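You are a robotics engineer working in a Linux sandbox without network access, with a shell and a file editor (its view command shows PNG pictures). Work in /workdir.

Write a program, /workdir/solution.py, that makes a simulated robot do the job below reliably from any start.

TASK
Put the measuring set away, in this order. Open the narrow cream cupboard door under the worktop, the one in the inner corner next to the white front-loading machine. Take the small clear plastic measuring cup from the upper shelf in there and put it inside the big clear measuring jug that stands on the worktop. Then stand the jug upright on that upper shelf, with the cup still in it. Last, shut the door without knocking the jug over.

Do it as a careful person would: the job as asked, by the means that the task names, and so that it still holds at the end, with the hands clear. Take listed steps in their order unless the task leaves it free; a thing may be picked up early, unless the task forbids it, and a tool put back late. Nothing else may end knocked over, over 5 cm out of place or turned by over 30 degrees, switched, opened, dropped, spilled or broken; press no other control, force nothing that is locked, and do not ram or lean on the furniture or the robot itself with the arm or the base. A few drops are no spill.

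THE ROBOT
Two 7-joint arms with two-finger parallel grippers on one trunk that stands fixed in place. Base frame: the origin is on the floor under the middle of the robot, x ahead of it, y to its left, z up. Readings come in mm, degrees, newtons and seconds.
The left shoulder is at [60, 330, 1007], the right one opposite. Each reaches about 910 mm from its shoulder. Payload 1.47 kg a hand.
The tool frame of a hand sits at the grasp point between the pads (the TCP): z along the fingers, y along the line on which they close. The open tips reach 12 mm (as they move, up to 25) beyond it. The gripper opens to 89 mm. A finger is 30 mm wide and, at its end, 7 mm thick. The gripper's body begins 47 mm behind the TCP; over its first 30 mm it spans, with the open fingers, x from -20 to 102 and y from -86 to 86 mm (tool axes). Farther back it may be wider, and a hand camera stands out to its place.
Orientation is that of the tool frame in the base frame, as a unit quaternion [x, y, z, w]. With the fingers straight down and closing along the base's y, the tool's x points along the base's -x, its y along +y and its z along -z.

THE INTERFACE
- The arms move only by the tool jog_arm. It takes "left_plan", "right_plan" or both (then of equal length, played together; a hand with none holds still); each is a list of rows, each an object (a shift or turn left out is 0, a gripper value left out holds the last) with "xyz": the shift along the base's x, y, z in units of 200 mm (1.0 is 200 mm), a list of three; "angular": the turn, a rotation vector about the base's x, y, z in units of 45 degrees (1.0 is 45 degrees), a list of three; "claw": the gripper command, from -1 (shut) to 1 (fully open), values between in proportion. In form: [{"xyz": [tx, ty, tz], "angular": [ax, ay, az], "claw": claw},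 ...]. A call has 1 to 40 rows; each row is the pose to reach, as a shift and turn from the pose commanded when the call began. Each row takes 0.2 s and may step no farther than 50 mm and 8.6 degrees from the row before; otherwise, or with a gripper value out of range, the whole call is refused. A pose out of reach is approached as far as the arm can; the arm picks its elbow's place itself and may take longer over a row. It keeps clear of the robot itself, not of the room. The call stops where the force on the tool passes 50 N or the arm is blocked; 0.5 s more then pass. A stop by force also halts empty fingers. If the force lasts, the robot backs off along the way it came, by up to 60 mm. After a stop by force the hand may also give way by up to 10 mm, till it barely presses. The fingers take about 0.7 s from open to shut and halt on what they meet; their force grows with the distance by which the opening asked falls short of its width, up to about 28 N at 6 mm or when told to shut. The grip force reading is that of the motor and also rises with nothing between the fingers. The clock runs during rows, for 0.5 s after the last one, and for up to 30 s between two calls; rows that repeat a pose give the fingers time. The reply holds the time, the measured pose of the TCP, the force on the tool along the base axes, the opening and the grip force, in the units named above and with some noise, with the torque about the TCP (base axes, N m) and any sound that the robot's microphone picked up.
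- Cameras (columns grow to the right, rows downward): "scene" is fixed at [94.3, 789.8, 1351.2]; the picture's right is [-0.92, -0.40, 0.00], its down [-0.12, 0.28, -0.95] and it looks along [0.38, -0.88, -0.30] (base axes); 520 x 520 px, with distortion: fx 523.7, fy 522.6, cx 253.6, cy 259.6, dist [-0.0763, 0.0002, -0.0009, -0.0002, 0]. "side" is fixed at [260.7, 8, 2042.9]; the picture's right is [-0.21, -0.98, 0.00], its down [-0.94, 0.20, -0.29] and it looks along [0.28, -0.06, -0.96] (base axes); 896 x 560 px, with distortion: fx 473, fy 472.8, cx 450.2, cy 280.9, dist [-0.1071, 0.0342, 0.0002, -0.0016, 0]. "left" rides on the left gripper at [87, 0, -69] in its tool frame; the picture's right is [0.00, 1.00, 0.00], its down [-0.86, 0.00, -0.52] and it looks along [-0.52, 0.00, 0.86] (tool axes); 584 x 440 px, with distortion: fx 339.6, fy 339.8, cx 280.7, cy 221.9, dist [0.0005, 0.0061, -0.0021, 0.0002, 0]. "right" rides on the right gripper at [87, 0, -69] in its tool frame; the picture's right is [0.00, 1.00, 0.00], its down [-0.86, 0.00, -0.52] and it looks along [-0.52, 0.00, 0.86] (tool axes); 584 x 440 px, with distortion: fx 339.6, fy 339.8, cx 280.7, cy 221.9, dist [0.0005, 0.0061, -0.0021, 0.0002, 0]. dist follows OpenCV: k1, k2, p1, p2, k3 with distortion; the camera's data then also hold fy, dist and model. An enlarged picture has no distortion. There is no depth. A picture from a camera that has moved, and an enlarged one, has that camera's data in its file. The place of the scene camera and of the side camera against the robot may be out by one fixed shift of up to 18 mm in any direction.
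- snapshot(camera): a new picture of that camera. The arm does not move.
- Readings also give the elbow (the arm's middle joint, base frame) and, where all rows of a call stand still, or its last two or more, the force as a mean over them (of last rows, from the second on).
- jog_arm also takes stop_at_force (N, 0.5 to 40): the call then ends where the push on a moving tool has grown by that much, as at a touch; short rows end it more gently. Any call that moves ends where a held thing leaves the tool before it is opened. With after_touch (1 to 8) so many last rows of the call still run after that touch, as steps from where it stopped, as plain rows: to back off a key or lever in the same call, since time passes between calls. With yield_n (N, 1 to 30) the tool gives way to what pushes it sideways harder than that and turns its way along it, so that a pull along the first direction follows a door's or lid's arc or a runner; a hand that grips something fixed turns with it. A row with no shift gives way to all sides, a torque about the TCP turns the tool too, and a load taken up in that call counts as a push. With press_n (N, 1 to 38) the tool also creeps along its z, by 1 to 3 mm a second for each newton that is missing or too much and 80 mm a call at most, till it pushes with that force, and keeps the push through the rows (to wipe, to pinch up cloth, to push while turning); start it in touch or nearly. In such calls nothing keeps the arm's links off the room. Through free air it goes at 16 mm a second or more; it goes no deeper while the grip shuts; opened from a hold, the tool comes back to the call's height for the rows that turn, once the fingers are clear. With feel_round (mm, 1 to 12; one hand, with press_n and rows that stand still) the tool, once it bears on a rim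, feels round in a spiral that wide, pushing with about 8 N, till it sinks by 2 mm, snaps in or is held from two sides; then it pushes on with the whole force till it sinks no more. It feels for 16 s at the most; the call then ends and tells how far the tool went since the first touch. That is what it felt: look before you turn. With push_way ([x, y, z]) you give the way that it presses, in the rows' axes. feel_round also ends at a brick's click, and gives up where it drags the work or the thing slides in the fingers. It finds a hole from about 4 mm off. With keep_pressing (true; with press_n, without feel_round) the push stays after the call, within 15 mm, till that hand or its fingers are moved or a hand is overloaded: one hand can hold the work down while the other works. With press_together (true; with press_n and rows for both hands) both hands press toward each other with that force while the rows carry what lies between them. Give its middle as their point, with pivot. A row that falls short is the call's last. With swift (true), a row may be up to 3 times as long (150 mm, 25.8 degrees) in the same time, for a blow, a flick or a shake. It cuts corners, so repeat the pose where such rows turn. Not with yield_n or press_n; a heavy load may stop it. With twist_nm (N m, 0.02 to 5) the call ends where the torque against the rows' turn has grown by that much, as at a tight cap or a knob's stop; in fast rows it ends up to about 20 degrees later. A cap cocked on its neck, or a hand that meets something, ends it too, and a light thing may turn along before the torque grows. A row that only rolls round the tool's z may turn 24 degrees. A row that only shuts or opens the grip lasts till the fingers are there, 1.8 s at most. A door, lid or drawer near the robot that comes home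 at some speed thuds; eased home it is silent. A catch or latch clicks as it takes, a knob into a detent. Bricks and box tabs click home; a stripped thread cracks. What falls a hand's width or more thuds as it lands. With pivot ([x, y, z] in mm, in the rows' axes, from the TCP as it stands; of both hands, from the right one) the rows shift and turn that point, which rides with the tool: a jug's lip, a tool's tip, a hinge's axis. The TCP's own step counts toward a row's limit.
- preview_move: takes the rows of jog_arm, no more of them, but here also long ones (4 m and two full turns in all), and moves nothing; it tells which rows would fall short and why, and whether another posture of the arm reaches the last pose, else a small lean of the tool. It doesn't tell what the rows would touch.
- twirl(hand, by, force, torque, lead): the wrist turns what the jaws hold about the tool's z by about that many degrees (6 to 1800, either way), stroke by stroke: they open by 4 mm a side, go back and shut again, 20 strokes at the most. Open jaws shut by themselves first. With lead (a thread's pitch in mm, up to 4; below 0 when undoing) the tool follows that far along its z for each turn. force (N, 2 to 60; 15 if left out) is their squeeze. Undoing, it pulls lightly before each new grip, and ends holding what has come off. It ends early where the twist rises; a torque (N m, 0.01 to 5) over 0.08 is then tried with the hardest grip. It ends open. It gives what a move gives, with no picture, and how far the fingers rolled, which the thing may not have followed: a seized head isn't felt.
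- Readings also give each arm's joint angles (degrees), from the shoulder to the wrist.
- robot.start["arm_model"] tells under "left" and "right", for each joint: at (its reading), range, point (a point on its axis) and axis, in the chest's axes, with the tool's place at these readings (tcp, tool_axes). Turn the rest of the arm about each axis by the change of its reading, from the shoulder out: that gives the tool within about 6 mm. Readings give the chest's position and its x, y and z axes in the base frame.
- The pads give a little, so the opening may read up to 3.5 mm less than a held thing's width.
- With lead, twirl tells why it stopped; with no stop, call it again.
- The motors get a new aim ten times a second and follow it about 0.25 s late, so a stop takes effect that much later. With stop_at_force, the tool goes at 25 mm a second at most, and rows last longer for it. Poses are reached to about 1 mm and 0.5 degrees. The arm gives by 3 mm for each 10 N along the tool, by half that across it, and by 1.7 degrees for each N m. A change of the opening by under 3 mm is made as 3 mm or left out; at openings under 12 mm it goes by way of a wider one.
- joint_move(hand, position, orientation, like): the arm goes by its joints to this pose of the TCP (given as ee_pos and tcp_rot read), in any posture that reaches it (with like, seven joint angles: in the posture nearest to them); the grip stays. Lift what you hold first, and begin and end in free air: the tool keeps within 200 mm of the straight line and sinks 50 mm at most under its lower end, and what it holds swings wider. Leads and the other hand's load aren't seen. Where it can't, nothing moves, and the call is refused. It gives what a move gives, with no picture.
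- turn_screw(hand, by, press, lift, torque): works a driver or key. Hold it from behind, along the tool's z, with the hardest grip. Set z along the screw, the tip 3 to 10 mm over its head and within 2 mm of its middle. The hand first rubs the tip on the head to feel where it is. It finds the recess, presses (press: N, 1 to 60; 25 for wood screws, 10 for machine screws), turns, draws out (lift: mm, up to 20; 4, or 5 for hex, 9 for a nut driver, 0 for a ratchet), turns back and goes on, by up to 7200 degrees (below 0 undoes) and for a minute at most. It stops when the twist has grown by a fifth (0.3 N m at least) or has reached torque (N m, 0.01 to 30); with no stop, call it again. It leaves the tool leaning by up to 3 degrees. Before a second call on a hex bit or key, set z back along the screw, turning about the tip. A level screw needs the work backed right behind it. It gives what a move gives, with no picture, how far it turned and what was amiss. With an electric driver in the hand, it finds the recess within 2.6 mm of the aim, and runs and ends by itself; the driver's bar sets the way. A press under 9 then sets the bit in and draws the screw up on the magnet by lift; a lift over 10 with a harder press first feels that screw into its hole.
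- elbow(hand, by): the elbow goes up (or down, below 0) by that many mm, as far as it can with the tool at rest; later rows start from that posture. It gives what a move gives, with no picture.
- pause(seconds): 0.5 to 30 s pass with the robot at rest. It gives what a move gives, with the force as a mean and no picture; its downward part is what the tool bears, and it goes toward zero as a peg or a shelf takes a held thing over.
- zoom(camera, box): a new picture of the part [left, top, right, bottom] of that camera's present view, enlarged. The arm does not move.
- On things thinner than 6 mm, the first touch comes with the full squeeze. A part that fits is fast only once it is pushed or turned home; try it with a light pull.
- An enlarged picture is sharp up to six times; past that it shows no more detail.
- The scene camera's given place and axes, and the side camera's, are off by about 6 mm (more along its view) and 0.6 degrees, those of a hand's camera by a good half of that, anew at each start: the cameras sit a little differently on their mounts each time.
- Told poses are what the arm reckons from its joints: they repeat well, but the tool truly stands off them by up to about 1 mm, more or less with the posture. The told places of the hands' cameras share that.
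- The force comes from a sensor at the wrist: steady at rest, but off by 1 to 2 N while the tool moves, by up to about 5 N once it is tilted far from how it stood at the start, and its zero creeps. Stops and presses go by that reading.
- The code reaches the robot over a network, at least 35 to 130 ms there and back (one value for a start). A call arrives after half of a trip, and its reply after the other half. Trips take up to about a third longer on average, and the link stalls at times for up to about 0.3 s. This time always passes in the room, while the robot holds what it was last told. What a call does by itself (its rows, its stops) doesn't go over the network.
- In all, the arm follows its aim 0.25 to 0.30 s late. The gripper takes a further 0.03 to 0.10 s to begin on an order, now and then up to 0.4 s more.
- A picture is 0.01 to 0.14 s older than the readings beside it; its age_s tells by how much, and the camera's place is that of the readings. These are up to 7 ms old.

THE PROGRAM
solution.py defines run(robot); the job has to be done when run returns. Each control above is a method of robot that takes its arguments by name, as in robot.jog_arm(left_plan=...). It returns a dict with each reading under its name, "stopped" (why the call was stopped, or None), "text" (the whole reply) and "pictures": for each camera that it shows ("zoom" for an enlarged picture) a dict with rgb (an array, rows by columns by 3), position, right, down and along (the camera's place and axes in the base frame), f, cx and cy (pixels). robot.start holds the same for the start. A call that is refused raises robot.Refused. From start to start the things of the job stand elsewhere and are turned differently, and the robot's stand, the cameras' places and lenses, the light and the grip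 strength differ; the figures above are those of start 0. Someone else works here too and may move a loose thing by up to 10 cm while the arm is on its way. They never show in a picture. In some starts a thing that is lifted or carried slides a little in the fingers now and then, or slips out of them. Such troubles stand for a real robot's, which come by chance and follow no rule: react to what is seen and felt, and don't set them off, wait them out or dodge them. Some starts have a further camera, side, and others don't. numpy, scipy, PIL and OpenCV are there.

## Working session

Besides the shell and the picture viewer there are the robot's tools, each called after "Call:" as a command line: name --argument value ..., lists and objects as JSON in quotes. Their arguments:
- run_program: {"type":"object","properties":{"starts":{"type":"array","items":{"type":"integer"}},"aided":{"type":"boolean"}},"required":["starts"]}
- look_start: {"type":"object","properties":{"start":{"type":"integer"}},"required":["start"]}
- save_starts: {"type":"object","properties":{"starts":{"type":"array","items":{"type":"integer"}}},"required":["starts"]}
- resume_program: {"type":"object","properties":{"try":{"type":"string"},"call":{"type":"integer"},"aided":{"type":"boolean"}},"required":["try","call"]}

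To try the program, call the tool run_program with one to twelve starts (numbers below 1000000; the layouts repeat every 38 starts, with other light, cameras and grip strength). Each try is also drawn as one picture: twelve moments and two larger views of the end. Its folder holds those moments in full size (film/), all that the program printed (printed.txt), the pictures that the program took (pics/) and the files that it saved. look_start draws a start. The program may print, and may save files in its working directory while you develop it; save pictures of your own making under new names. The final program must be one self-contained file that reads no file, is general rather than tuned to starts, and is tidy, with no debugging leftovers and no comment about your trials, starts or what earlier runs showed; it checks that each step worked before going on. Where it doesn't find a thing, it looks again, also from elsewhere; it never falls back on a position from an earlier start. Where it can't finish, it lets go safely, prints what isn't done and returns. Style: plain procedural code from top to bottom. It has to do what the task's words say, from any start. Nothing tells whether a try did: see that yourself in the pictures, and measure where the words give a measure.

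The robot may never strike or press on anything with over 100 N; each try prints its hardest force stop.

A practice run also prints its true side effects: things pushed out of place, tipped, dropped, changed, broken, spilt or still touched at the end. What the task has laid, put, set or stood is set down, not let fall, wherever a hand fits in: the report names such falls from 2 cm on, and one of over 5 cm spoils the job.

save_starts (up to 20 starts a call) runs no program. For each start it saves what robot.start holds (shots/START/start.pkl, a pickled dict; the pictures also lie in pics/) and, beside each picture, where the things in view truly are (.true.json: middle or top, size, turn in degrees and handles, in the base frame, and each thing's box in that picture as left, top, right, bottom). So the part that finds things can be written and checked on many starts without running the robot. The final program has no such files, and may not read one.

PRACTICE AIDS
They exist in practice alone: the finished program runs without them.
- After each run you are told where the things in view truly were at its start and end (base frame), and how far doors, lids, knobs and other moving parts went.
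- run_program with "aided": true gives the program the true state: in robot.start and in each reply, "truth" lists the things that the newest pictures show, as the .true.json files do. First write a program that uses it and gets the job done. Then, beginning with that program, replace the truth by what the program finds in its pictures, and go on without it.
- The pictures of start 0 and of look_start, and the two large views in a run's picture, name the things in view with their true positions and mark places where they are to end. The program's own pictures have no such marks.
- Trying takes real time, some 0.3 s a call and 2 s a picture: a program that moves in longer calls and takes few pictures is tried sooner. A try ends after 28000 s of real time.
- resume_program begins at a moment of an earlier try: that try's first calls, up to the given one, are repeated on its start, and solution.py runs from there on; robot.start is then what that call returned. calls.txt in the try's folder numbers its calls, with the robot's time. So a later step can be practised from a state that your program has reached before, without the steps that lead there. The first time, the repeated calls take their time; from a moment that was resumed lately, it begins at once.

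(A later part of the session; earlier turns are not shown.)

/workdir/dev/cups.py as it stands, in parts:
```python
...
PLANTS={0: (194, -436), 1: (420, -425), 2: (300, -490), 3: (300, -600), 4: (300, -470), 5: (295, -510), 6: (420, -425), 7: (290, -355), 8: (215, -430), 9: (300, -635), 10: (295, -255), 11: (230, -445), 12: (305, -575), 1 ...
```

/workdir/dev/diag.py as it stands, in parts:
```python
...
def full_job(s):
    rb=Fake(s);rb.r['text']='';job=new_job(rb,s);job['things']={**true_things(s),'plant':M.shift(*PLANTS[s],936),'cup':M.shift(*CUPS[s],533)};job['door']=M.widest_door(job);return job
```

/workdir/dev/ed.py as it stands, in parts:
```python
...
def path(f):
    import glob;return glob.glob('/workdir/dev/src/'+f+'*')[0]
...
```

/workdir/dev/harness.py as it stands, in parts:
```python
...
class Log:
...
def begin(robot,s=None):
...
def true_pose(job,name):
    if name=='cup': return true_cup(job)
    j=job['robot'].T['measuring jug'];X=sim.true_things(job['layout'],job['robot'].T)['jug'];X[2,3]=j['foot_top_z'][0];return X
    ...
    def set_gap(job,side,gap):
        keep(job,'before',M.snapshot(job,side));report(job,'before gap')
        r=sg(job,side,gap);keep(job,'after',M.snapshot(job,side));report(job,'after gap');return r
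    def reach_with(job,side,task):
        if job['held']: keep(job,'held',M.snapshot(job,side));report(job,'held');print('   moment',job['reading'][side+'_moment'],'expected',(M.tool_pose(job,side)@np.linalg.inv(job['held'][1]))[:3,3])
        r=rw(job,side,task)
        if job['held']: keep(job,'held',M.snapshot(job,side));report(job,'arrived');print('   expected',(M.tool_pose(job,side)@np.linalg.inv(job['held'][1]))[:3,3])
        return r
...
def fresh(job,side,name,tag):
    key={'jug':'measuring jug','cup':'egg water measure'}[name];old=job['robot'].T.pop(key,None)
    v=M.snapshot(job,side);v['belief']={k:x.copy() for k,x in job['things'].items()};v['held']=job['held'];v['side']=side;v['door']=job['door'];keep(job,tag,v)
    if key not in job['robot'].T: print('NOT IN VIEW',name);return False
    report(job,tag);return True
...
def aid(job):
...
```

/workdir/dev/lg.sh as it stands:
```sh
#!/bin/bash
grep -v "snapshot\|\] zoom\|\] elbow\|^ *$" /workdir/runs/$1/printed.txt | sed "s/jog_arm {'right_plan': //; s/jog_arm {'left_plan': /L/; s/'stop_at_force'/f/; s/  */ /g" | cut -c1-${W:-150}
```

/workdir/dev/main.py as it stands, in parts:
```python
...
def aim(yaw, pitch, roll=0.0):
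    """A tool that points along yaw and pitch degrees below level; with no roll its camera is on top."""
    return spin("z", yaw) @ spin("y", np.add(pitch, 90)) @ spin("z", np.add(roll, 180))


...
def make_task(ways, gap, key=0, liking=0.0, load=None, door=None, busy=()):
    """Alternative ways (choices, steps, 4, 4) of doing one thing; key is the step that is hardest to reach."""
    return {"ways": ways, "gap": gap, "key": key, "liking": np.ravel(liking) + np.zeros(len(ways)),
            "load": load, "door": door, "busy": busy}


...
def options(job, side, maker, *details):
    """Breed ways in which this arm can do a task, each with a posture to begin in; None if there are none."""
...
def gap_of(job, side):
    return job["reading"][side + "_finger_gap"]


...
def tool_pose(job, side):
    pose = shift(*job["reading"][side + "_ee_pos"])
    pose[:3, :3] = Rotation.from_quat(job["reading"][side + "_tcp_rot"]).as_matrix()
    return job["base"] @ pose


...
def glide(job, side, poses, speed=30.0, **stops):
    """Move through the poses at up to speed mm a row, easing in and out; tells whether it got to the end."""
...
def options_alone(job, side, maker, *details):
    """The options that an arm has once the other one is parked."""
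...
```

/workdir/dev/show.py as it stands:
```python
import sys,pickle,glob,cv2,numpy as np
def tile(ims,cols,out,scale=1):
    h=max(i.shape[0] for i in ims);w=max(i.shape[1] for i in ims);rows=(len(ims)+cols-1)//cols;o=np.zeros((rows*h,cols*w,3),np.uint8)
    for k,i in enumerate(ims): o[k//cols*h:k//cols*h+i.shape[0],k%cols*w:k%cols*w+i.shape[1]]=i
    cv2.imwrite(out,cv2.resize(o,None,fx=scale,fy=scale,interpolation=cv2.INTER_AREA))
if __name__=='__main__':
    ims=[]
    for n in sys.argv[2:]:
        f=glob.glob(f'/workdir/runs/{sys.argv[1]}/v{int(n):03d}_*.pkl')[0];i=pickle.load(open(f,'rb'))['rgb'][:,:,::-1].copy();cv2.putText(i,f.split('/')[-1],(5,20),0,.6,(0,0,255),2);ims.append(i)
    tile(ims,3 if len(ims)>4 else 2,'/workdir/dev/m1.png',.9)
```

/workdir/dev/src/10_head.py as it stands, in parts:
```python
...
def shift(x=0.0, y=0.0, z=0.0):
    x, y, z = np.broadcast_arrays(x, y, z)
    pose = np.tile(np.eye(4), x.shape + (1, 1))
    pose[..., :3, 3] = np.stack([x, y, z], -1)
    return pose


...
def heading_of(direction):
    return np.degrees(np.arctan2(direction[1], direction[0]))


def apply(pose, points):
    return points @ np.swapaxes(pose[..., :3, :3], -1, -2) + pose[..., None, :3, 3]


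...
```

```bash
cd /workdir/dev; W=200 ./lg.sh 022_start4 | sed -n '/\[48\]/,$p'; echo; echo =======; W=200 ./lg.sh 022_start22 | sed -n '/\[50\]/,$p'
```

```text
 [48] 3} t 118.1 p [ 252.1 -713. 1042.1] F [0. 0. 0.1] gap 44.8 
 [49] 12, f: 2.5} t 121.1 p [ 252. -710.8 988.5] F [0.7 0.1 1.4] gap 44.1 
 [50] 1} t 122.4 p [ 251.9 -710.6 987.3] F [ 0.2 -0.2 0.2] gap 66.1 
 [51] 6} t 124.2 p [ 252.5 -712.1 1067.5] F [-0.1 0.3 -0.3] gap 66.1 
TRUE cupnear jug [ 123.2 -227.3 936. ] yaw -118 tilt 0 | cup [ 254.6 -712.8 936. ] yaw 45 tilt 0
 [53] 4} t 126.4 p [ 257. -728.2 1092.1] F [0.1 0.2 0.2] gap 66.1 
 route right 540 ([38], 349) 0.2
 [54] 1} t 128.0 p [ 256.8 -728. 1091.9] F [0. 0.3 0.2] gap 0.0 
 [55] 10} t 130.7 p [ 254.3 -713. 1084. ] F [-0.1 0.1 -0.6] gap 0.0 
 [56] 1} t 131.6 p [ 254.3 -713. 1083.9] F [-0.3 -0.1 -0.5] gap 0.0 
TRUE cupnear jug [ 123.2 -227.3 936. ] yaw -118 tilt 0 | cup [ 254.6 -712.8 936. ] yaw 45 tilt 0
 [58] 1} t 132.6 p [ 254.9 -711.8 1084.1] F [-0.1 -0.1 -0.5] gap 0.0 
 [59] 5, f: 4} t 136.0 p [ 254.8 -713.6 1018.3] F [0.1 0.1 0. ] gap 0.0 
 [60] 1} t 137.0 p [ 254.8 -713.7 1018.6] F [-0.1 0.2 0.4] gap 20.5 
 [61] 7} t 139.1 p [ 254.6 -712.3 1083.4] F [-0.2 -0.1 0. ] gap 20.9 
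 [62] 1} t 140.2 p [ 253.9 -713.4 1083.9] F [ 0.1 0.4 -0.2] gap 20.9 
 route right 337 ([50, 25], 1363) 1.2
 [63] 23} t 146.9 p [-138.2 -373.2 1195.5] F [ 0.3 -0.1 -0.2] gap 20.9 
 [65] 14} t 151.8 p [ 122.7 -226.6 1194.4] F [ 0.3 0.7 -0.3] gap 20.9 
TRUE jugnear jug [ 123.2 -227.3 936. ] yaw -118 tilt 0 | cup [ 135.8 -223.4 1107. ] yaw 45 tilt 18
TRUE heldcup jug [ 123.2 -227.3 936. ] yaw -118 tilt 0 | cup [ 135.8 -223.4 1106. ] yaw 45 tilt 18
 expected [ 147.5 -221.3 1116.4]
 [69] 7} t 155.4 p [ 122.1 -225.2 1091.6] F [-0.6 0.8 -0.5] gap 20.9 
 [70] 16, f: 2.5} t 158.5 p [ 125.2 -225.8 1042. ] F [ 0.4 0.4 -0.1] gap 20.9 STOP stopped in row 13 (right hand): the force on the tool changed by as much as was asked; the commanded pose now lies on
 [71] 1} t 159.8 p [ 125.4 -225.9 1042.1] F [0.4 0.1 0. ] gap 0.0 
 [72] 10} t 162.5 p [ 122. -226.2 1193.7] F [ 0.4 0.3 -0.3] gap 0.0 
TRUE cupnear jug [ 123.2 -227.3 936. ] yaw -118 tilt 0 | cup [ 125.2 -225.6 940. ] yaw 45 tilt 0
shelf ['27', '27']
 route right 1235 ([51, 37, 33, 26, 19], 1939) 2.8
 [74] 4} t 171.6 p [ 122.8 -244.1 1170.5] F [-0.1 0. -0.4] gap 0.0 
 route right 18 ([49, 55], 1033) 0.5
 [75] 1} t 173.4 p [ 122.9 -244.1 1170.5] F [ 0.1 0.4 -0.4] gap 39.9 
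 [76] 10} t 176.0 p [ 139.1 -262.3 1240.8] F [-0.1 -0.5 -0.1] gap 39.9 
 [78] 11} t 181.3 p [ 84.3 -190.6 1159.6] F [ 0.2 0.2 -0.2] gap 39.9 
 [79] 1} t 182.2 p [ 83.2 -190.2 1157.3] F [0.1 0.1 0. ] gap 39.9 
TRUE jugnear jug [ 123.2 -227.3 936. ] yaw -118 tilt 0 | cup [ 125.2 -225.6 940. ] yaw 45 tilt 0
 [81] 1} t 184.0 p [ 81.8 -190.7 1157.5] F [-0. -0.1 0. ] gap 39.9 
 [82] 6, f: 4} t 187.9 p [ 83.9 -190.5 1078. ] F [ 0. 0.1 -0.2] gap 39.9 
 [83] 1} t 189.2 p [ 83.8 -190.6 1077.5] F [ 0.2 0.1 -0.1] gap 8.4 
 [84] 8} t 191.4 p [ 83.2 -189.8 1159.6] F [-0.4 -0.1 -2.1] gap 7.6 
 [85] 1} t 192.3 p [ 82.4 -190.2 1157.6] F [ 0.3 0.1 -1.9] gap 7.6 
 route right 1457 ([51, 26, 48, 36, 15, 36], 1891) 3.4
 [86] 3} t 198.2 p [ 83.7 -191. 1158. ] F [ 0.3 0.4 -1.7] gap 7.6 
 [87] 15} t 201.2 p [ -97.7 -138.4 1160.6] F [ 0.2 -0.1 -0.6] gap 0.0 STOP stopped in row 12 (right hand): the held thing left the tool; the commanded pose is now the measured one ['heard: thud, thud'
EVENT slipped jug
TRUE slipped jug [-205.5 -174. -52. ] yaw -73 tilt 64 | cup [-268. -200.1 64. ] yaw 45 tilt 53
EVENT lost jug
RESULT False

=======
 [50] 1} t 129.2 p [ 100.6 -528.4 1095.8] F [ 0.6 -1.2 0.1] gap 0.0 
 [51] 11} t 132.1 p [ 108.4 -534.9 1083.9] F [ 0.2 -0.4 -0.5] gap 0.0 
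 [52] 1} t 133.0 p [ 109.3 -534.7 1083.8] F [ 0.2 -0.4 -0.5] gap 0.0 
TRUE cupnear jug [ 110.8 -244. 936. ] yaw -174 tilt 0 | cup [ 108.9 -534.6 936. ] yaw 45 tilt 0
 [54] 1} t 134.0 p [ 108.9 -534.4 1084.2] F [ 0.1 -0.1 -0.4] gap 0.0 
 [55] 5, f: 4} t 137.3 p [ 108.6 -534.6 1018.1] F [ 0.2 -0.8 -0.2] gap 0.0 
 [56] 1} t 138.6 p [ 108.7 -534.6 1018.3] F [ 0.1 -0.7 0. ] gap 20.4 
 [57] 7} t 140.7 p [ 108.9 -534.6 1084.1] F [ 0.7 -0.8 0. ] gap 20.7 
 [58] 1} t 141.5 p [ 109.1 -534.4 1083.7] F [ 0.5 -0.8 -0.3] gap 20.7 
 route right 402 ([57, 25], 606) 1.2
 [59] 14} t 146.5 p [-106.4 -416.6 1244.5] F [ 0.8 -0.3 -1. ] gap 20.7 
 [60] 17} t 150.6 p [ 87.3 -338.2 1194.3] F [ 0.2 -0.9 -0.6] gap 20.7 
TRUE jugnear jug [ 110.8 -244. 936. ] yaw -174 tilt 0 | cup [ 101.8 -335.2 1108. ] yaw 45 tilt 19
EVENT moved jug 98
 [62] 5} t 154.1 p [ 51.2 -383.5 1175.4] F [ 0.4 -0.6 -0.5] gap 20.7 
 route right 532 ([58], 227) 0.2
 [63] 9} t 156.7 p [ 109.2 -507.4 1093. ] F [ 0.1 -0.6 -0.1] gap 20.7 
TRUE heldcup jug [ 110.8 -244. 936. ] yaw -174 tilt 0 | cup [ 109.6 -507. 1011. ] yaw 45 tilt 0
 expected [ 109.4 -507.2 1011. ]
 [65] 3} t 158.2 p [ 110.2 -507.9 1068.6] F [ 0.2 -0.4 0. ] gap 20.7 
 [66] 12, f: 2.5} t 161.2 p [ 109.4 -507.6 1018. ] F [ 0.4 -0.6 0.5] gap 20.7 STOP stopped in row 12 (right hand): the force on the tool changed by as much as was asked; the commanded pose now lies on
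 [67] 1} t 162.6 p [ 109.5 -507.6 1018. ] F [ 0.5 -0.5 0. ] gap 0.0 
 [68] 6} t 164.4 p [ 109.7 -508.1 1093. ] F [ 0.1 -0.4 0. ] gap 0.0 
TRUE cupnear jug [ 110.8 -244. 936. ] yaw -174 tilt 0 | cup [ 109.6 -507. 936. ] yaw 45 tilt 0
 route right 304 ([40, 40], 511) 0.2
 [70] 1} t 166.9 p [ 110.6 -508.1 1093. ] F [ 0.2 -0.6 0. ] gap 40.1 
 [71] 10} t 169.6 p [ 87.5 -338.8 1193.3] F [ 0.2 -0.6 -0.1] gap 40.1 
 [72] 12} t 172.6 p [ 70.6 -205.8 1147. ] F [ 0.8 -0.6 -0.6] gap 40.1 
 [74] 1} t 174.8 p [ 72. -204.8 1147.1] F [ 0.9 -0.5 0.1] gap 40.1 
TRUE jugnear jug [ 110.8 -244. 936. ] yaw -174 tilt 0 | cup [ 109.6 -507. 936. ] yaw 45 tilt 0
 [76] 1} t 175.7 p [ 70.5 -204.8 1146.9] F [ 0.6 -0.6 0. ] gap 40.1 
 [77] 6, f: 4} t 179.6 p [ 71.6 -205.4 1066.9] F [ 0.2 -0.4 -0.4] gap 40.1 
 [78] 1} t 180.9 p [ 71.6 -205.4 1066.7] F [ 0.4 -0.7 -0.1] gap 7.5 
 [79] 8} t 183.1 p [ 71.1 -205.3 1146.8] F [ 0.9 -0.9 -1.8] gap 7.5 
 [80] 1} t 184.0 p [ 71.1 -205. 1147.3] F [ 0.6 -0.9 -1.8] gap 7.5 
 [81] 4} t 185.8 p [ 46.2 -174. 1144.4] F [ 0.3 -0.8 -1.6] gap 7.5 
 route right 501 ([40, 25], 474) 0.9
 [82] 5} t 188.3 p [ 54.9 -201.2 1195.7] F [ 0.8 -0.7 -1.8] gap 7.5 
 [84] 7} t 191.5 p [ 43.4 -245.2 1141.3] F [ 0.4 -0.7 -1.7] gap 7.5 
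TRUE heldjug jug [ 65.7 -296.8 1010. ] yaw 163 tilt 1 | cup [ 109.6 -507. 936. ] yaw 45 tilt 0
 expected [ 63. -297.5 1011.4]
 [87] 3} t 194.1 p [ 43. -245.6 1116.1] F [ 0.8 -0.8 -1.6] gap 7.5 
 [88] 12, f: 2.5} t 197.2 p [ 43.1 -245.6 1066.6] F [ 0.8 -1. -0.1] gap 7.5 STOP stopped in row 12 (right hand): the force on the tool changed by as much as was asked; the commanded pose now lies on t
 [89] 1} t 198.7 p [ 43.1 -245.6 1066.6] F [ 0.8 -0.8 -0.2] gap 40.1 
 [90] 6} t 200.5 p [ 43.1 -246.2 1142.2] F [ 0.4 -0.6 -0.2] gap 40.1 
TRUE jugnear jug [ 65.7 -298.4 936. ] yaw 163 tilt 0 | cup [ 109.6 -507. 936. ] yaw 45 tilt 0
 [92] 6} t 203.0 p [ 3.7 -305.4 1178.3] F [ 0.7 -0.4 -0.1] gap 40.1 
 route right 583 ([42], 213) 0.2
 [93] 1} t 204.4 p [ 3.7 -305.5 1179.2] F [ 0.6 -0.4 0. ] gap 0.0 
 [94] 11} t 207.3 p [ 109.9 -506.4 1083.2] F [ 0.3 -0. -0.4] gap 0.0 
 [95] 1} t 208.2 p [ 109.5 -507.4 1084.4] F [ 0.4 -0.2 -0.3] gap 0.0 
TRUE cupnear jug [ 65.7 -298.4 936. ] yaw 163 tilt 0 | cup [ 109.6 -507. 936. ] yaw 45 tilt 0
 [97] 1} t 209.2 p [ 109.5 -507.3 1084.4] F [ 0.4 -0.1 -0.2] gap 0.0 
 [98] 5, f: 4} t 212.6 p [ 109.3 -506.4 1017.8] F [ 0.2 -0.4 -0.3] gap 0.0 
 [99] 1} t 213.6 p [ 109.4 -506.6 1017.8] F [ 0.6 -0.3 0.1] gap 20.4 
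 [100] 7} t 215.7 p [ 109.5 -506.7 1083.3] F [ 0.8 -0.6 -0.7] gap 20.4 
 [101] 1} t 216.5 p [ 109.7 -506.7 1084.4] F [ 0.9 -0.5 -0.4] gap 20.4 
 route right 401 ([57, 56, 34, 25], 799) 1.4
 [102] 3} t 219.4 p [ 109.5 -507.6 1084.1] F [ 0.3 -0. -0.4] gap 20.4 
 [103] 8} t 221.9 p [ 146.6 -634.5 1106.1] F [ 0.4 -0.1 -0.3] gap 20.7 
 [105] 18} t 227.2 p [ -41.2 -347.3 1219.7] F [ 0.5 -0.4 -0.4] gap 20.7 
 [107] 7} t 230.6 p [ 65. -299.3 1194. ] F [ 0.8 -0.5 -0.3] gap 20.7 
TRUE jugnear jug [ 65.7 -298.4 936. ] yaw 163 tilt 0 | cup [ 79.2 -295.6 1107. ] yaw 45 tilt 20
TRUE heldcup jug [ 65.7 -298.4 936. ] yaw 163 tilt 0 | cup [ 79.2 -295.6 1107. ] yaw 45 tilt 20
 expected [ 91.3 -293.2 1116.2]
 [111] 7} t 233.9 p [ 67.4 -298.9 1091.8] F [ 0.7 -0.3 0. ] gap 20.7 
 [112] 16, f: 2.5} t 237.0 p [ 67.7 -299.7 1042.1] F [ 0.7 -0. -0.6] gap 20.7 STOP stopped in row 12 (right hand): the force on the tool changed by as much as was asked; the commanded pose now lies on
 [113] 1} t 238.1 p [ 67.7 -299.7 1042.2] F [ 0.6 -0.2 -0.1] gap 0.0 
 [114] 10} t 240.7 p [ 65.8 -298.8 1194.7] F [ 0.6 -0.7 0. ] gap 0.0 
TRUE cupnear jug [ 65.7 -298.4 936. ] yaw 163 tilt 0 | cup [ 66.5 -301.2 940. ] yaw 45 tilt 0
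shelf ['27', '27']
 route right 1429 ([15, 52, 30, 31], 1060) 2.3
 route right 38 ([41, 41, 49], 2388) 1.4
 [116] 1} t 250.4 p [ 65.8 -298.9 1194.3] F [ 0.4 -0.6 -0.1] gap 40.1 
 [117] 24} t 255.9 p [-149.6 -915.6 1313.3] F [ 0.6 -0.6 -0.3] gap 40.1 
 [119] 19} t 261.6 p [-240.6 -454. 1536.7] F [ 1.5 -1.3 0.4] gap 40.1 
 [121] 20} t 267.8 p [ 72.4 -244. 1157.3] F [ 0.4 -1.3 0.1] gap 40.1 
 [123] 1} t 270.0 p [ 72.8 -244.3 1158.2] F [ 0.8 -1.8 0.4] gap 40.1 
TRUE jugnear jug [ 65.7 -298.4 936. ] yaw 163 tilt 0 | cup [ 66.5 -301.2 940. ] yaw 45 tilt 0
 [125] 1} t 271.0 p [ 72.7 -244.2 1158.2] F [ 0.5 -1.3 0.4] gap 40.1 
 [126] 6, f: 4} t 274.9 p [ 73.2 -245.2 1077.1] F [ 0.8 -1.1 0.2] gap 40.1 
 [127] 1} t 276.2 p [ 73.2 -244.7 1077.3] F [ 1.1 -0.5 0.2] gap 8.5 
 [128] 8} t 278.4 p [ 73. -244.4 1158.4] F [ 0.7 -1.1 -1.4] gap 8.5 
 [129] 1} t 279.2 p [ 72.8 -244. 1158. ] F [ 0.5 -1.2 -1.6] gap 8.5 
 [130] 4} t 281.8 p [ 49.3 -248.4 1177.1] F [ 0.9 -1.1 -1.3] gap 8.5 
 route right 1571 ([44, 39, 40, 37], 959) 1.4
 [131] 12} t 286.2 p [-171.2 -286.3 1125.9] F [ 0.8 -1.1 -1.6] gap 8.5 
 [133] 13} t 290.5 p [-100.8 -267.3 865.6] F [ 0.8 -1.3 -1.1] gap 8.5 
 [135] 6} t 293.3 p [ -85.6 -243. 800.6] F [ 0.7 -1.1 -1.6] gap 8.5 
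 [137] 7} t 296.5 p [ -45.2 -174.9 718.6] F [ 0.8 -1.2 -1.7] gap 8.5 
TRUE heldjug jug [ -32. -230.5 576. ] yaw -177 tilt 1 | cup [ -31.1 -234.8 582. ] yaw 45 tilt 1
 expected [ -35.3 -227.9 576.4]
 [139] 12} t 299.7 p [ 126.3 -127.4 703.2] F [ 0.8 -1.1 -1.3] gap 8.5 
 [140] 8, f: 2.5} t 302.0 p [ 125.1 -127.8 674.2] F [ 1.8 -1.5 0.3] gap 8.5 STOP stopped in row 8 (right hand): the force on the tool changed by as much as was asked; the commanded pose now lies on th
 [141] 1} t 303.2 p [ 125. -127.7 674.2] F [ 1.3 -1.3 0.1] gap 39.4 
 [142] 13} t 306.5 p [ -45.3 -174.9 718. ] F [ 0.9 -0.8 0.3] gap 39.4 
TRUE jugnear jug [ 135.6 -185. 533. ] yaw -179 tilt 0 | cup [ 135.8 -189.5 537. ] yaw 45 tilt 0
 [144] 4} t 309.5 p [ -50.4 -196.4 698.7] F [ 1. -1.3 0.1] gap 39.4 
 route right 268 ([41, 47, 56], 1086) 1.1
 [145] 1} t 311.9 p [ -50.3 -196.4 698.7] F [ 1. -1.3 0.2] gap 0.0 
 [146] 7} t 313.9 p [ -85. -243.7 801.4] F [ 1. -1.7 0.4] gap 0.0 
 [147] 14} t 317.4 p [-171.1 -286.5 1126.6] F [ 0.9 -1.2 0.2] gap 0.0 
 [149] 13} t 321.7 p [-243.8 -49.2 980.8] F [ 0.6 -0. -0.3] gap 0.0 
 [151] 7} t 324.8 p [-244.3 -49.1 889.9] F [ 0.6 -0.3 -0.4] gap 0.0 
 [152] 19} t 329.3 p [ -70.4 -243. 869.7] F [ 1.1 -0.8 0.4] gap 0.0 
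 [153] 15, f: 10} t 332.6 p [ -29.6 -248.9 866.3] F [-0.6 -1.4 0.9] gap 0.0 STOP stopped in row 14 (right hand): the force on the tool changed by as much as was asked; the commanded pose now lies on t
HOME [-1.4 0.6 1.1]
 [154] 5} t 334.3 p [ -80.3 -241.7 863.9] F [ 1.1 -1.1 0.1] gap 0.0 
RESULT True
```

View /workdir/runs/022_start22/film.png

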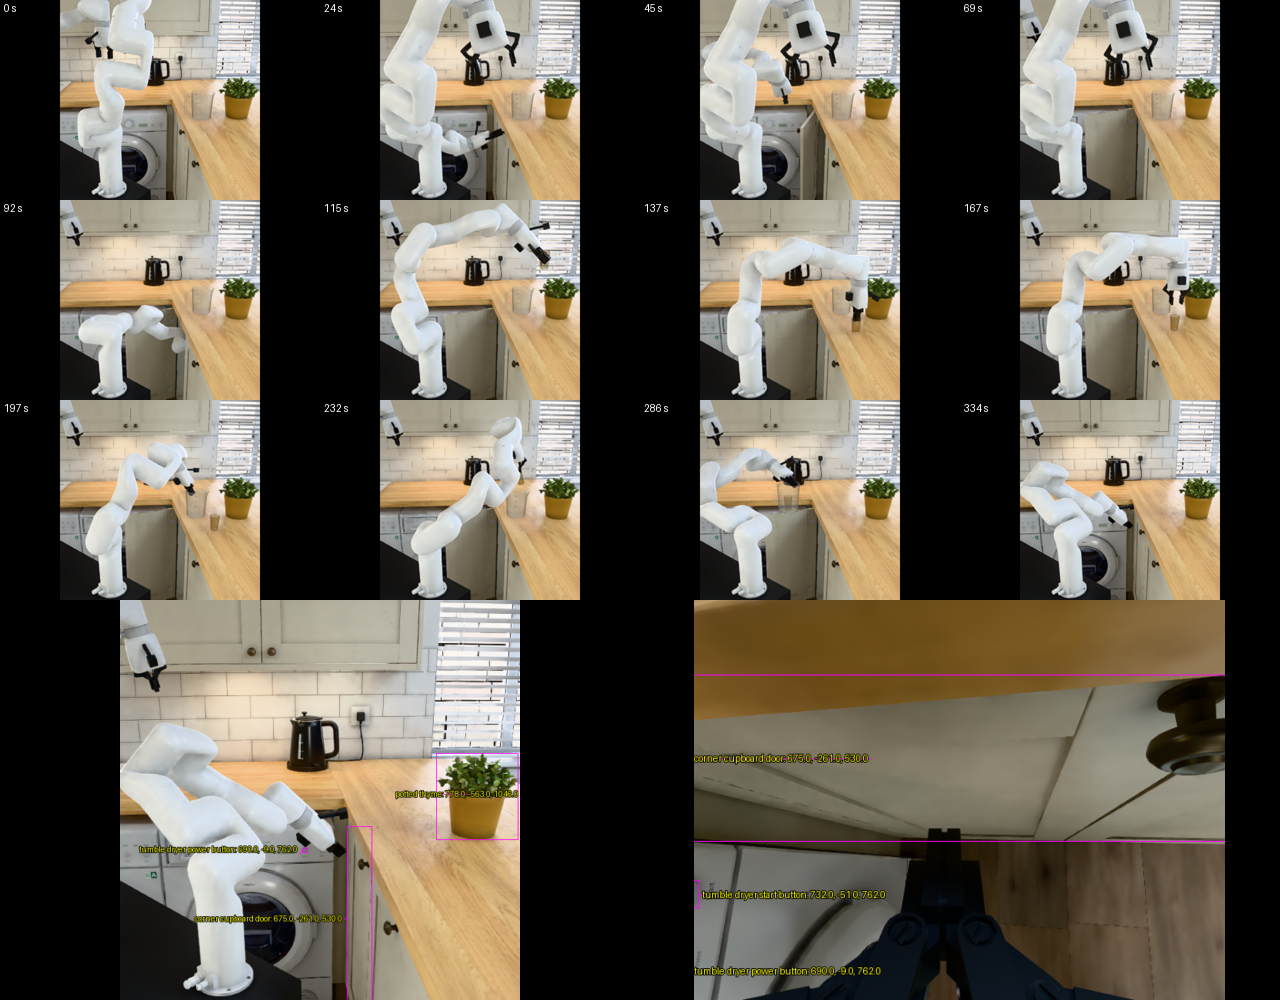

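```bash
cd /workdir/dev; sed -n '78,90p' ../runs/022_start4/calls.txt | cut -c1-200; cat > ../solution.py <<'EOF'
import sys;sys.path.insert(0,'/workdir/dev')
from harness import *
from cups import *
def run(robot):
    job=begin(robot,4);s=4;side='right';job['worker']=side;job['door']=70;job['parked']={'left'}
    aid(job)
    def rel():
        fresh(job,side,'jug','in');print('  rel',true_pose(job,'jug')[:3,3]-M.tool_pose(job,side)[:3,3],'grip',job['reading']['right_finger_force'],'moment',job['reading']['right_moment'])
    rel()
    X=M.tool_pose(job,side)
    for z in (10,30,55,80):
        M.glide(job,side,M.shift(z=z)@X,12);rel()
    X=M.tool_pose(job,side)
    for k in range(1,9):
        M.glide(job,side,M.shift(-25*k,7*k)@X,20);rel()
    print(' '*3000)
EOF
```

```text
78 181.3 s jog_arm
79 182.2 s jog_arm
80 182.3 s snapshot
81 184.0 s jog_arm
82 187.9 s jog_arm
83 189.2 s jog_arm
84 191.4 s jog_arm
85 192.3 s jog_arm
86 198.2 s jog_arm
87 201.2 s jog_arm
88 201.3 s snapshot
```

Call:
resume_program --try "022_start4" --call 83 --aided true

```text
start 4: the program ran to its end; ended at 206 s after 25 calls; force stops 0; side effects: measuring jug tipped; measuring jug was dropped, not set down; picture: runs/023_start4/film.png
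truly, at the start (base frame, mm): corner cupboard door middle [604.0, -120.0, 530.0], turned to 0.0 degrees (shut 0.0, open 72.0); measuring jug middle [642.0, -237.0, 1008.0], turned -163.0 degrees
truly, at the end (base frame, mm): corner cupboard door middle [560.0, 87.0, 530.0], turned to 70.3 degrees (shut 0.0, open 72.0); measuring jug middle [159.0, 278.0, 48.0], turned -48.0 degrees; tumble dryer start button middle [662.0, 90.0, 762.0], slid to -0.0 (shut 0.0, open 2.0); tumble dryer power button middle [619.0, 133.0, 762.0], slid to -0.0 (shut 0.0, open 2.0)
truly, parts that move: corner cupboard door turns from 0 (shut) to 72 (open) degrees: 0 at the start, 0 to 70.3 on the way, 70.3 at the end; tumble dryer start button slides from 0 (shut) to 2 (open) mm: -0 at the start, -0 to -0 on the way, -0 at the end; tumble dryer power button slides from 0 (shut) to 2 (open) mm: -0 at the start, -0 to -0 on the way, -0 at the end; tumble dryer programme dial turns from 0 (shut) to 300 (open) degrees: -0 at the start, -0 to -0 on the way, -0 at the end; tumble dryer door turns from 0 (shut) to 100 (open) degrees: 0 at the start, 0 to 0 on the way, 0 at the end; dishwasher door turns from 0 (shut) to 88 (open) degrees: -0 at the start, -0 to -0 on the way, -0 at the end
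```

```bash
cd /workdir/dev; W=220 ./lg.sh 023_start4; ls ../runs/023_start4
```

```text
layout 4 {'jug': array([ 123.2, -227.3])}
TRUE in jug [ 127.3 -226.2 935. ] yaw -114 tilt 1 | cup [ 130.8 -227. 940. ] yaw 45 tilt 1
 rel [ 43.8 -35.7 -142.7] grip 28.1 moment [0.08, 0.03, 0.0]
 [2] 2} t 190.4 p [ 83.6 -189.8 1088.2] F [-0.3 0. -1.5] gap 7.6 
TRUE in jug [ 127.1 -228.9 939. ] yaw -113 tilt 2 | cup [ 130.8 -228.4 946. ] yaw 45 tilt 2
 rel [ 43.5 -39.1 -149.2] grip 27.5 moment [0.08, 0.02, -0.04]
 [4] 3} t 191.8 p [ 83.4 -190.7 1107.9] F [-0.1 0. -2. ] gap 7.6 
TRUE in jug [ 126.2 -229.6 959. ] yaw -112 tilt 2 | cup [ 130.1 -229.1 965. ] yaw 45 tilt 2
 rel [ 42.9 -38.9 -148.9] grip 28.2 moment [0.08, -0.05, -0.02]
 [6] 3} t 193.2 p [ 84.4 -190.6 1132.4] F [ 0.1 -0.3 -2. ] gap 7.6 
TRUE in jug [ 127.7 -229.6 983. ] yaw -113 tilt 2 | cup [ 130.8 -229.8 990. ] yaw 45 tilt 2
 rel [ 43.3 -39. -149.4] grip 27.8 moment [0.11, -0.04, 0.02]
 [8] 4} t 194.8 p [ 83.2 -190.5 1158.2] F [-0.3 0. -2.2] gap 7.6 
TRUE in jug [ 126.4 -229.6 1009. ] yaw -113 tilt 2 | cup [ 130.1 -229.1 1016. ] yaw 45 tilt 2
 rel [ 43.2 -39.1 -149.2] grip 27.8 moment [0.08, -0.07, -0.03]
 [10] 3} t 196.2 p [ 58.8 -183.9 1157.6] F [ 0.5 -0.2 -1.7] gap 7.6 
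TRUE in jug [ 101.6 -223.3 1009. ] yaw -113 tilt 2 | cup [ 105.4 -222.7 1015. ] yaw 45 tilt 2
 rel [ 42.9 -39.4 -148.6] grip 27.9 moment [0.13, 0.02, 0.05]
 [12] 3} t 197.6 p [ 33.1 -175.8 1158.4] F [-0.1 0.1 -1.8] gap 7.6 
TRUE in jug [ 76. -214.7 1010. ] yaw -112 tilt 2 | cup [ 79.9 -214.3 1016. ] yaw 45 tilt 2
 rel [ 42.9 -38.9 -148.4] grip 27.6 moment [0.09, -0.02, -0.03]
 [14] 3} t 198.9 p [ 7.8 -170.1 1158.8] F [-0.4 0.5 -1.9] gap 7.6 
TRUE in jug [ 49.9 -209.8 1009. ] yaw -112 tilt 2 | cup [ 53.7 -209.3 1016. ] yaw 45 tilt 2
 rel [ 42. -39.7 -149.8] grip 27.6 moment [0.05, -0.02, -0.08]
 [16] 3} t 200.6 p [ -17. -161.8 1157.5] F [-0.2 0.1 -2. ] gap 6.5 
TRUE in jug [ 29. -201.9 1002. ] yaw -111 tilt 3 | cup [ 31.8 -200.1 1009. ] yaw 45 tilt 3
 rel [ 46. -40.1 -155.5] grip 28.0 moment [0.09, -0.06, -0.02]
 [18] 3} t 202.0 p [ -42.3 -155.7 1157.4] F [-0.7 0.1 -2.8] gap 6.5 
TRUE in jug [ 3.5 -196.2 1003. ] yaw -111 tilt 3 | cup [ 6.4 -194.5 1009. ] yaw 45 tilt 3
 rel [ 45.8 -40.5 -154.4] grip 27.5 moment [0.07, -0.11, -0.06]
 [20] 3} t 203.4 p [ -67.1 -148.8 1159.5] F [ 0.4 0.6 -1.9] gap 6.5 
TRUE in jug [ -22.7 -188.4 1004. ] yaw -110 tilt 3 | cup [ -19.8 -186.7 1010. ] yaw 45 tilt 3
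 rel [ 44.4 -39.6 -155.5] grip 27.6 moment [0.08, 0.02, -0.05]
 [22] 3} t 204.9 p [ -91.5 -141. 1158.4] F [-0.1 0.3 0.1] gap 0.0 STOP stopped in row 3 (right hand): the held thing left the tool; the commanded pose is now the measured one ['heard: thud, thud']
TRUE in jug [-416.5 -180.3 -18. ] yaw 135 tilt 98 | cup [-271.5 -229.1 39. ] yaw 45 tilt 24
 rel [ -325. -39.3 -1176.4] grip 22.2 moment [-0.03, 0.04, -0.05]
 [24] 3} t 206.3 p [-117.5 -134.5 1158.2] F [-0.1 0. 0. ] gap 0.0 ['heard: thud']
TRUE in jug [-603. -217.6 -49. ] yaw 2 tilt 86 | cup [-271.5 -229.1 39. ] yaw 45 tilt 24
 rel [ -485.5 -83.1 -1207.2] grip 22.7 moment [-0.02, -0.01, -0.03]
calls.txt
film
film.png
pics
printed.txt
solution.py
v001_in.pkl
v003_in.pkl
v005_in.pkl
v007_in.pkl
v009_in.pkl
v011_in.pkl
v013_in.pkl
v015_in.pkl
v017_in.pkl
v019_in.pkl
v021_in.pkl
v023_in.pkl
v025_in.pkl
```

```bash
cd /workdir/dev; cat > s_grip.py <<'EOF'
import sys;sys.path.insert(0,'/workdir/dev')
from harness import *
from cups import *
def run(robot):
    job=begin(robot,4);s=4;side='right';job['worker']=side;job['door']=70;job['parked']={'left'}
    job['things'].update(plant=M.shift(*PLANTS[s],936))
    aid(job)
    def rel():
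        T=job['robot'].T;fresh(job,side,'jug','in');B=job['base'];P=M.tool_pose(job,side)[:3,3];j=T['measuring jug']
        print('  rel centre',M.apply(B,np.array([j['centre']],float))[0]-P,'handle',M.apply(B,np.array(j['handles'],float))[0]-P,'tilt',j['tilt'],'gap',M.gap_of(job,side),'t',job['reading']['clock'])
    G=M.shift(94,0,85)@M.aim(180,30)@M.shift(z=5)
    def task(job,dice):
        return M.make_task(job['things']['jug']@G@M.shift(z=-np.linspace(70,0,4)+0*dice[:,:1]),50,3,busy=('jug',))
    way=M.reach_with(job,side,M.options(job,side,task));rel()
    M.glide(job,side,way[1:],stop_at_force=4);M.set_gap(job,side,0);rel()
    X=M.shift(z=60)@M.tool_pose(job,side)
    for k in range(24):
        M.glide(job,side,M.shift(0,40*(k%2),60*(k%2))@X,12);rel()
        if M.gap_of(job,side)<1: break
    print(' '*3000)
EOF
cp s_grip.py ../solution.py
```

```text
(no output)
```

Call:
resume_program --try "022_start4" --call 72 --aided true

```text
start 4: the program ran to its end; ended at 240 s after 60 calls; force stops 0; side effects: measuring jug is still touched; picture: runs/024_start4/film.png
truly, at the start (base frame, mm): corner cupboard door middle [604.0, -120.0, 530.0], turned to 0.0 degrees (shut 0.0, open 72.0); measuring jug middle [642.0, -237.0, 1008.0], turned -163.0 degrees
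truly, at the end (base frame, mm): corner cupboard door middle [560.0, 85.0, 530.0], turned to 69.8 degrees (shut 0.0, open 72.0); egg water measure middle [698.0, -200.0, 1061.0], turned -156.0 degrees; measuring jug middle [666.0, -210.0, 1104.0], turned -162.0 degrees; potted thyme middle [601.0, -527.0, 1046.0], turned -135.0 degrees
truly, parts that move: corner cupboard door turns from 0 (shut) to 72 (open) degrees: 0 at the start, 0 to 69.8 on the way, 69.8 at the end; tumble dryer start button slides from 0 (shut) to 2 (open) mm: -0 at the start, -0 to -0 on the way, -0 at the end; tumble dryer power button slides from 0 (shut) to 2 (open) mm: -0 at the start, -0 to -0 on the way, -0 at the end; tumble dryer programme dial turns from 0 (shut) to 300 (open) degrees: -0 at the start, -0 to -0 on the way, -0 at the end; tumble dryer door turns from 0 (shut) to 100 (open) degrees: 0 at the start, 0 to 0 on the way, 0 at the end; dishwasher door turns from 0 (shut) to 88 (open) degrees: -0 at the start, -0 to -0 on the way, -0 at the end
```

```bash
cd /workdir/dev; W=220 ./lg.sh 024_start4 | grep -v "TRUE\|^ \[.*[0-9] $"; ls ../runs/024_start4 | tr '\n' ' '
```

```text
layout 4 {'jug': array([ 123.2, -227.3])}
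 route right 501 ([61, 34, 32], 1343) 1.3
 rel centre [ 63. 121.6 -45.5] handle [ 25.5 50.1 -37.5] tilt 0 gap 50.2 t 181.5
 rel centre [34.2 66.7 -9.5] handle [-2.6 -4. -2.5] tilt 0 gap 21.7 t 186.5
 rel centre [ 33.9 66.3 -12.7] handle [-2.8 -4.4 -2.7] tilt 2 gap 21.7 t 188.5
 rel centre [ 34.7 66.7 -12.7] handle [-2.8 -4.7 -2.7] tilt 2 gap 21.7 t 190.7
 rel centre [ 34.6 65.6 -19.9] handle [-1.4 -4.4 -2.9] tilt 7 gap 21.7 t 192.9
 rel centre [ 33.7 65.2 -22.7] handle [-2.4 -3.4 -2.7] tilt 9 gap 21.7 t 195.1
 rel centre [ 33.1 65.3 -23.3] handle [-2.3 -4. -3.3] tilt 9 gap 21.7 t 197.2
 rel centre [ 33.2 66.1 -23.7] handle [-2.9 -3.9 -3.7] tilt 9 gap 21.7 t 199.5
 rel centre [ 32.7 64.6 -28.3] handle [-2.6 -3.3 -3.3] tilt 13 gap 21.7 t 201.7
 rel centre [ 33. 64.3 -27.8] handle [-2.3 -3.6 -3.8] tilt 13 gap 21.7 t 203.9
 rel centre [ 33.3 64.8 -28.4] handle [-2.8 -3.7 -3.4] tilt 13 gap 21.7 t 206.2
 rel centre [ 32.9 64.3 -28.4] handle [-2.5 -3.6 -3.4] tilt 13 gap 21.7 t 208.4
 rel centre [ 32.5 64.6 -28.7] handle [-2.1 -4. -3.7] tilt 13 gap 21.7 t 210.6
 rel centre [ 33.2 63.9 -31.7] handle [-2.1 -4. -3.7] tilt 15 gap 21.7 t 212.8
 rel centre [ 33.2 64. -30.7] handle [-2.2 -3.9 -3.7] tilt 15 gap 21.7 t 214.9
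 rel centre [ 32. 64.2 -31.2] handle [-2. -3.7 -3.2] tilt 15 gap 21.7 t 217.1
 rel centre [ 31.7 63.1 -34.8] handle [-2.2 -3.3 -2.8] tilt 18 gap 21.7 t 219.4
 rel centre [ 32.1 62.9 -34.8] handle [-2.5 -2.8 -3.8] tilt 18 gap 21.7 t 221.7
 rel centre [ 31.5 63.6 -34.5] handle [-1.8 -3.6 -3.5] tilt 17 gap 21.7 t 223.9
 rel centre [ 32.1 62.9 -34.7] handle [-1.8 -3.5 -3.7] tilt 17 gap 21.7 t 226.1
 rel centre [ 31.9 63. -34.9] handle [-2.1 -3.5 -3.9] tilt 17 gap 21.7 t 228.3
 rel centre [ 32.2 63.4 -35.6] handle [-1.7 -3.1 -4.6] tilt 17 gap 21.7 t 230.5
 rel centre [ 31.7 62.4 -34.8] handle [-2.2 -4. -3.8] tilt 18 gap 21.7 t 232.9
 rel centre [ 32.1 62.5 -34.9] handle [-1.8 -4. -3.9] tilt 17 gap 21.7 t 235.1
 rel centre [ 32.9 62.4 -35.2] handle [-1.1 -4. -3.2] tilt 18 gap 21.7 t 237.3
 rel centre [ 33. 62.9 -34.7] handle [-1.6 -2.9 -3.7] tilt 17 gap 21.7 t 239.6
calls.txt film film.png pics printed.txt solution.py v009_in.pkl v012_in.pkl v014_in.pkl v016_in.pkl v018_in.pkl v020_in.pkl v022_in.pkl v024_in.pkl v026_in.pkl v028_in.pkl v030_in.pkl v032_in.pkl v034_in.pkl v036_in.pkl v038_in.pkl v040_in.pkl v042_in.pkl v044_in.pkl v046_in.pkl v048_in.pkl v050_in.pkl v052_in.pkl v054_in.pkl v056_in.pkl v058_in.pkl v060_in.pkl 
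```

```bash
cd /workdir/dev; cat t10.py; cat > t12.py <<'EOF'
from diag import *
import sys
np.set_printoptions(precision=0,suppress=True,linewidth=200)
M.LEAST=-60
for s in [int(a) for a in sys.argv[1:]]:
    job=full_job(s);side='left' if s in(13,26) else 'right';c=job['things']['cup'];j=job['things']['jug'];sh=job['arms'][side]['points'][0]
    t=M.options_alone(job,side,M.cup_side_task,c)
    print(s,'cup',c[:2,3],'shoulder',sh[:2],'jug',j[:2,3],'yaw',round(M.heading_of(j[:,0])),'rel',round((M.heading_of(j[:,0])-M.heading_of(sh-j[:3,3])+180)%360-180),'dist',round(np.linalg.norm(sh[:2]-j[:2,3])),'direct',round(t['room'].max()) if t else None,flush=True)
EOF
export OMP_NUM_THREADS=1; (python t12.py $(seq 0 2 37) > /tmp/a & python t12.py $(seq 1 2 37) > /tmp/b; wait); sort -n /tmp/a /tmp/b; python show.py 024_start4 9 12 26 60
```

```text
from diag import *
import sys
np.set_printoptions(precision=0,suppress=True,linewidth=200)
src=inspect.getsource(M.options).replace('range(9)','range(14)').replace('or room.max() < -60 + 12 * generation < LEAST','').replace('room > LEAST','room > -500').replace('gumbel(0, 6','gumbel(0, 2').replace('+ liking +','+');exec(src,M.__dict__)
for s in [int(a) for a in sys.argv[1:]]:
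    job=full_job(s);cup=job['things']['cup'][:3,3]
    for side in M.SIDES:
        sh=job['arms'][side]['points'][0];d=np.linalg.norm(cup+[0,0,150]-sh)
        if d>1080: continue
        o=[]
        for a in (-125,-110,-95,-80,95,115):
            for p in (25,):
                g=M.rim_grasp(a,-90*np.sign(a),p);t=M.options_alone(job,side,M.hook_task,g,np.array([150,-200,533.]));o.append(f"{a}:{t['room'].max():.0f}")
        print(s,side,sh[:2],cup[:2],round(d),' '.join(o),flush=True)
0 cup [ 211. -133.] shoulder [-229. -717.] jug [155. -83.] yaw 140 rel -99 dist 742 direct 46
1 cup [ 211. -175.] shoulder [-279. -667.] jug [ 219. -309.] yaw -155 rel -10 dist 613 direct 45
2 cup [ 296. -218.] shoulder [-429. -817.] jug [  65. -494.] yaw -170 rel -23 dist 590 direct None
3 cup [ 255. -108.] shoulder [-279. -667.] jug [ 308. -259.] yaw -81 rel 64 dist 715 direct 27
4 cup [ 148. -123.] shoulder [-229. -717.] jug [ 123. -227.] yaw -118 rel 8 dist 603 direct 53
5 cup [ 296. -106.] shoulder [-229. -717.] jug [ 256. -132.] yaw 104 rel -127 dist 760 direct -31
6 cup [ 315. -308.] shoulder [-329. -716.] jug [  56. -118.] yaw -122 rel 1 dist 712 direct -54
7 cup [293. -89.] shoulder [-279. -667.] jug [77.  3.] yaw 168 rel -74 dist 759 direct -46
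8 cup [ 293. -308.] shoulder [-229. -717.] jug [ 126. -133.] yaw -137 rel -16 dist 683 direct 2
9 cup [ 349. -306.] shoulder [-229. -916.] jug [  80. -337.] yaw -126 rel -8 dist 656 direct None
10 cup [ 379. -219.] shoulder [-229. -717.] jug [116.  41.] yaw 68 rel -177 dist 833 direct -55
11 cup [119. -50.] shoulder [-279. -667.] jug [  28. -172.] yaw 84 rel -154 dist 582 direct -21
12 cup [ 328. -281.] shoulder [-229. -816.] jug [  80. -394.] yaw 131 rel -102 dist 523 direct -60
13 cup [ 293. -120.] shoulder [-545. -195.] jug [  51. -243.] yaw -62 rel 122 dist 597 direct None
14 cup [ 340. -244.] shoulder [-279. -667.] jug [  87. -553.] yaw 119 rel -78 dist 383 direct 8
15 cup [ 209. -319.] shoulder [-229. -717.] jug [  76. -163.] yaw -153 rel -34 dist 632 direct -40
16 cup [ 337. -127.] shoulder [-229. -717.] jug [ 61. -41.] yaw -100 rel 13 dist 736 direct None
17 cup [ 222. -315.] shoulder [-229. -717.] jug [ 332. -207.] yaw -176 rel -39 dist 758 direct -24
18 cup [ 351. -224.] shoulder [-229. -717.] jug [ 277. -365.] yaw 126 rel -88 dist 617 direct -22
19 cup [ 388. -310.] shoulder [-279. -816.] jug [  78. -509.] yaw 165 rel -56 dist 471 direct None
20 cup [ 200. -194.] shoulder [-279. -667.] jug [48. 26.] yaw -19 rel 96 dist 766 direct 54
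21 cup [  97. -105.] shoulder [-279. -817.] jug [ 206. -273.] yaw -109 rel 22 dist 729 direct 14
22 cup [ 194. -205.] shoulder [-379. -666.] jug [  88. -339.] yaw -170 rel -25 dist 570 direct 47
23 cup [ 308. -306.] shoulder [-329. -716.] jug [  72. -135.] yaw 31 rel 156 dist 706 direct -37
24 cup [ 110. -163.] shoulder [-279. -767.] jug [  89. -208.] yaw -44 rel 80 dist 668 direct 52
25 cup [ 265. -124.] shoulder [-279. -667.] jug [174. -61.] yaw 52 rel 179 dist 757 direct 27
26 cup [163. -87.] shoulder [-445. -195.] jug [179.   9.] yaw 170 rel -28 dist 656 direct 51
27 cup [ 331. -130.] shoulder [-229. -717.] jug [148. -64.] yaw 50 rel 170 dist 754 direct None
28 cup [ 242. -124.] shoulder [-229. -816.] jug [ 150. -242.] yaw 134 rel -102 dist 688 direct None
29 cup [ 100. -252.] shoulder [-229. -767.] jug [  74. -241.] yaw -17 rel 103 dist 607 direct 69
30 cup [ 244. -260.] shoulder [-279. -766.] jug [ 333. -263.] yaw 19 rel 160 dist 792 direct 21
31 cup [ 291. -166.] shoulder [-279. -767.] jug [ 128. -269.] yaw -7 rel 122 dist 643 direct None
32 cup [ 281. -328.] shoulder [-229. -717.] jug [ 196. -342.] yaw 141 rel -80 dist 567 direct None
33 cup [ 152. -153.] shoulder [-229. -816.] jug [ 204. -278.] yaw 66 rel -165 dist 691 direct 34
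34 cup [ 139. -171.] shoulder [-279. -667.] jug [ 110. -139.] yaw 59 rel -175 dist 656 direct 55
35 cup [ 291. -100.] shoulder [-279. -667.] jug [158. -85.] yaw 132 rel -101 dist 727 direct -12
36 cup [210. -84.] shoulder [-279. -766.] jug [  72. -140.] yaw -65 rel 54 dist 718 direct None
37 cup [ 166. -278.] shoulder [-229. -717.] jug [ 198. -290.] yaw 36 rel 171 dist 604 direct 56
```

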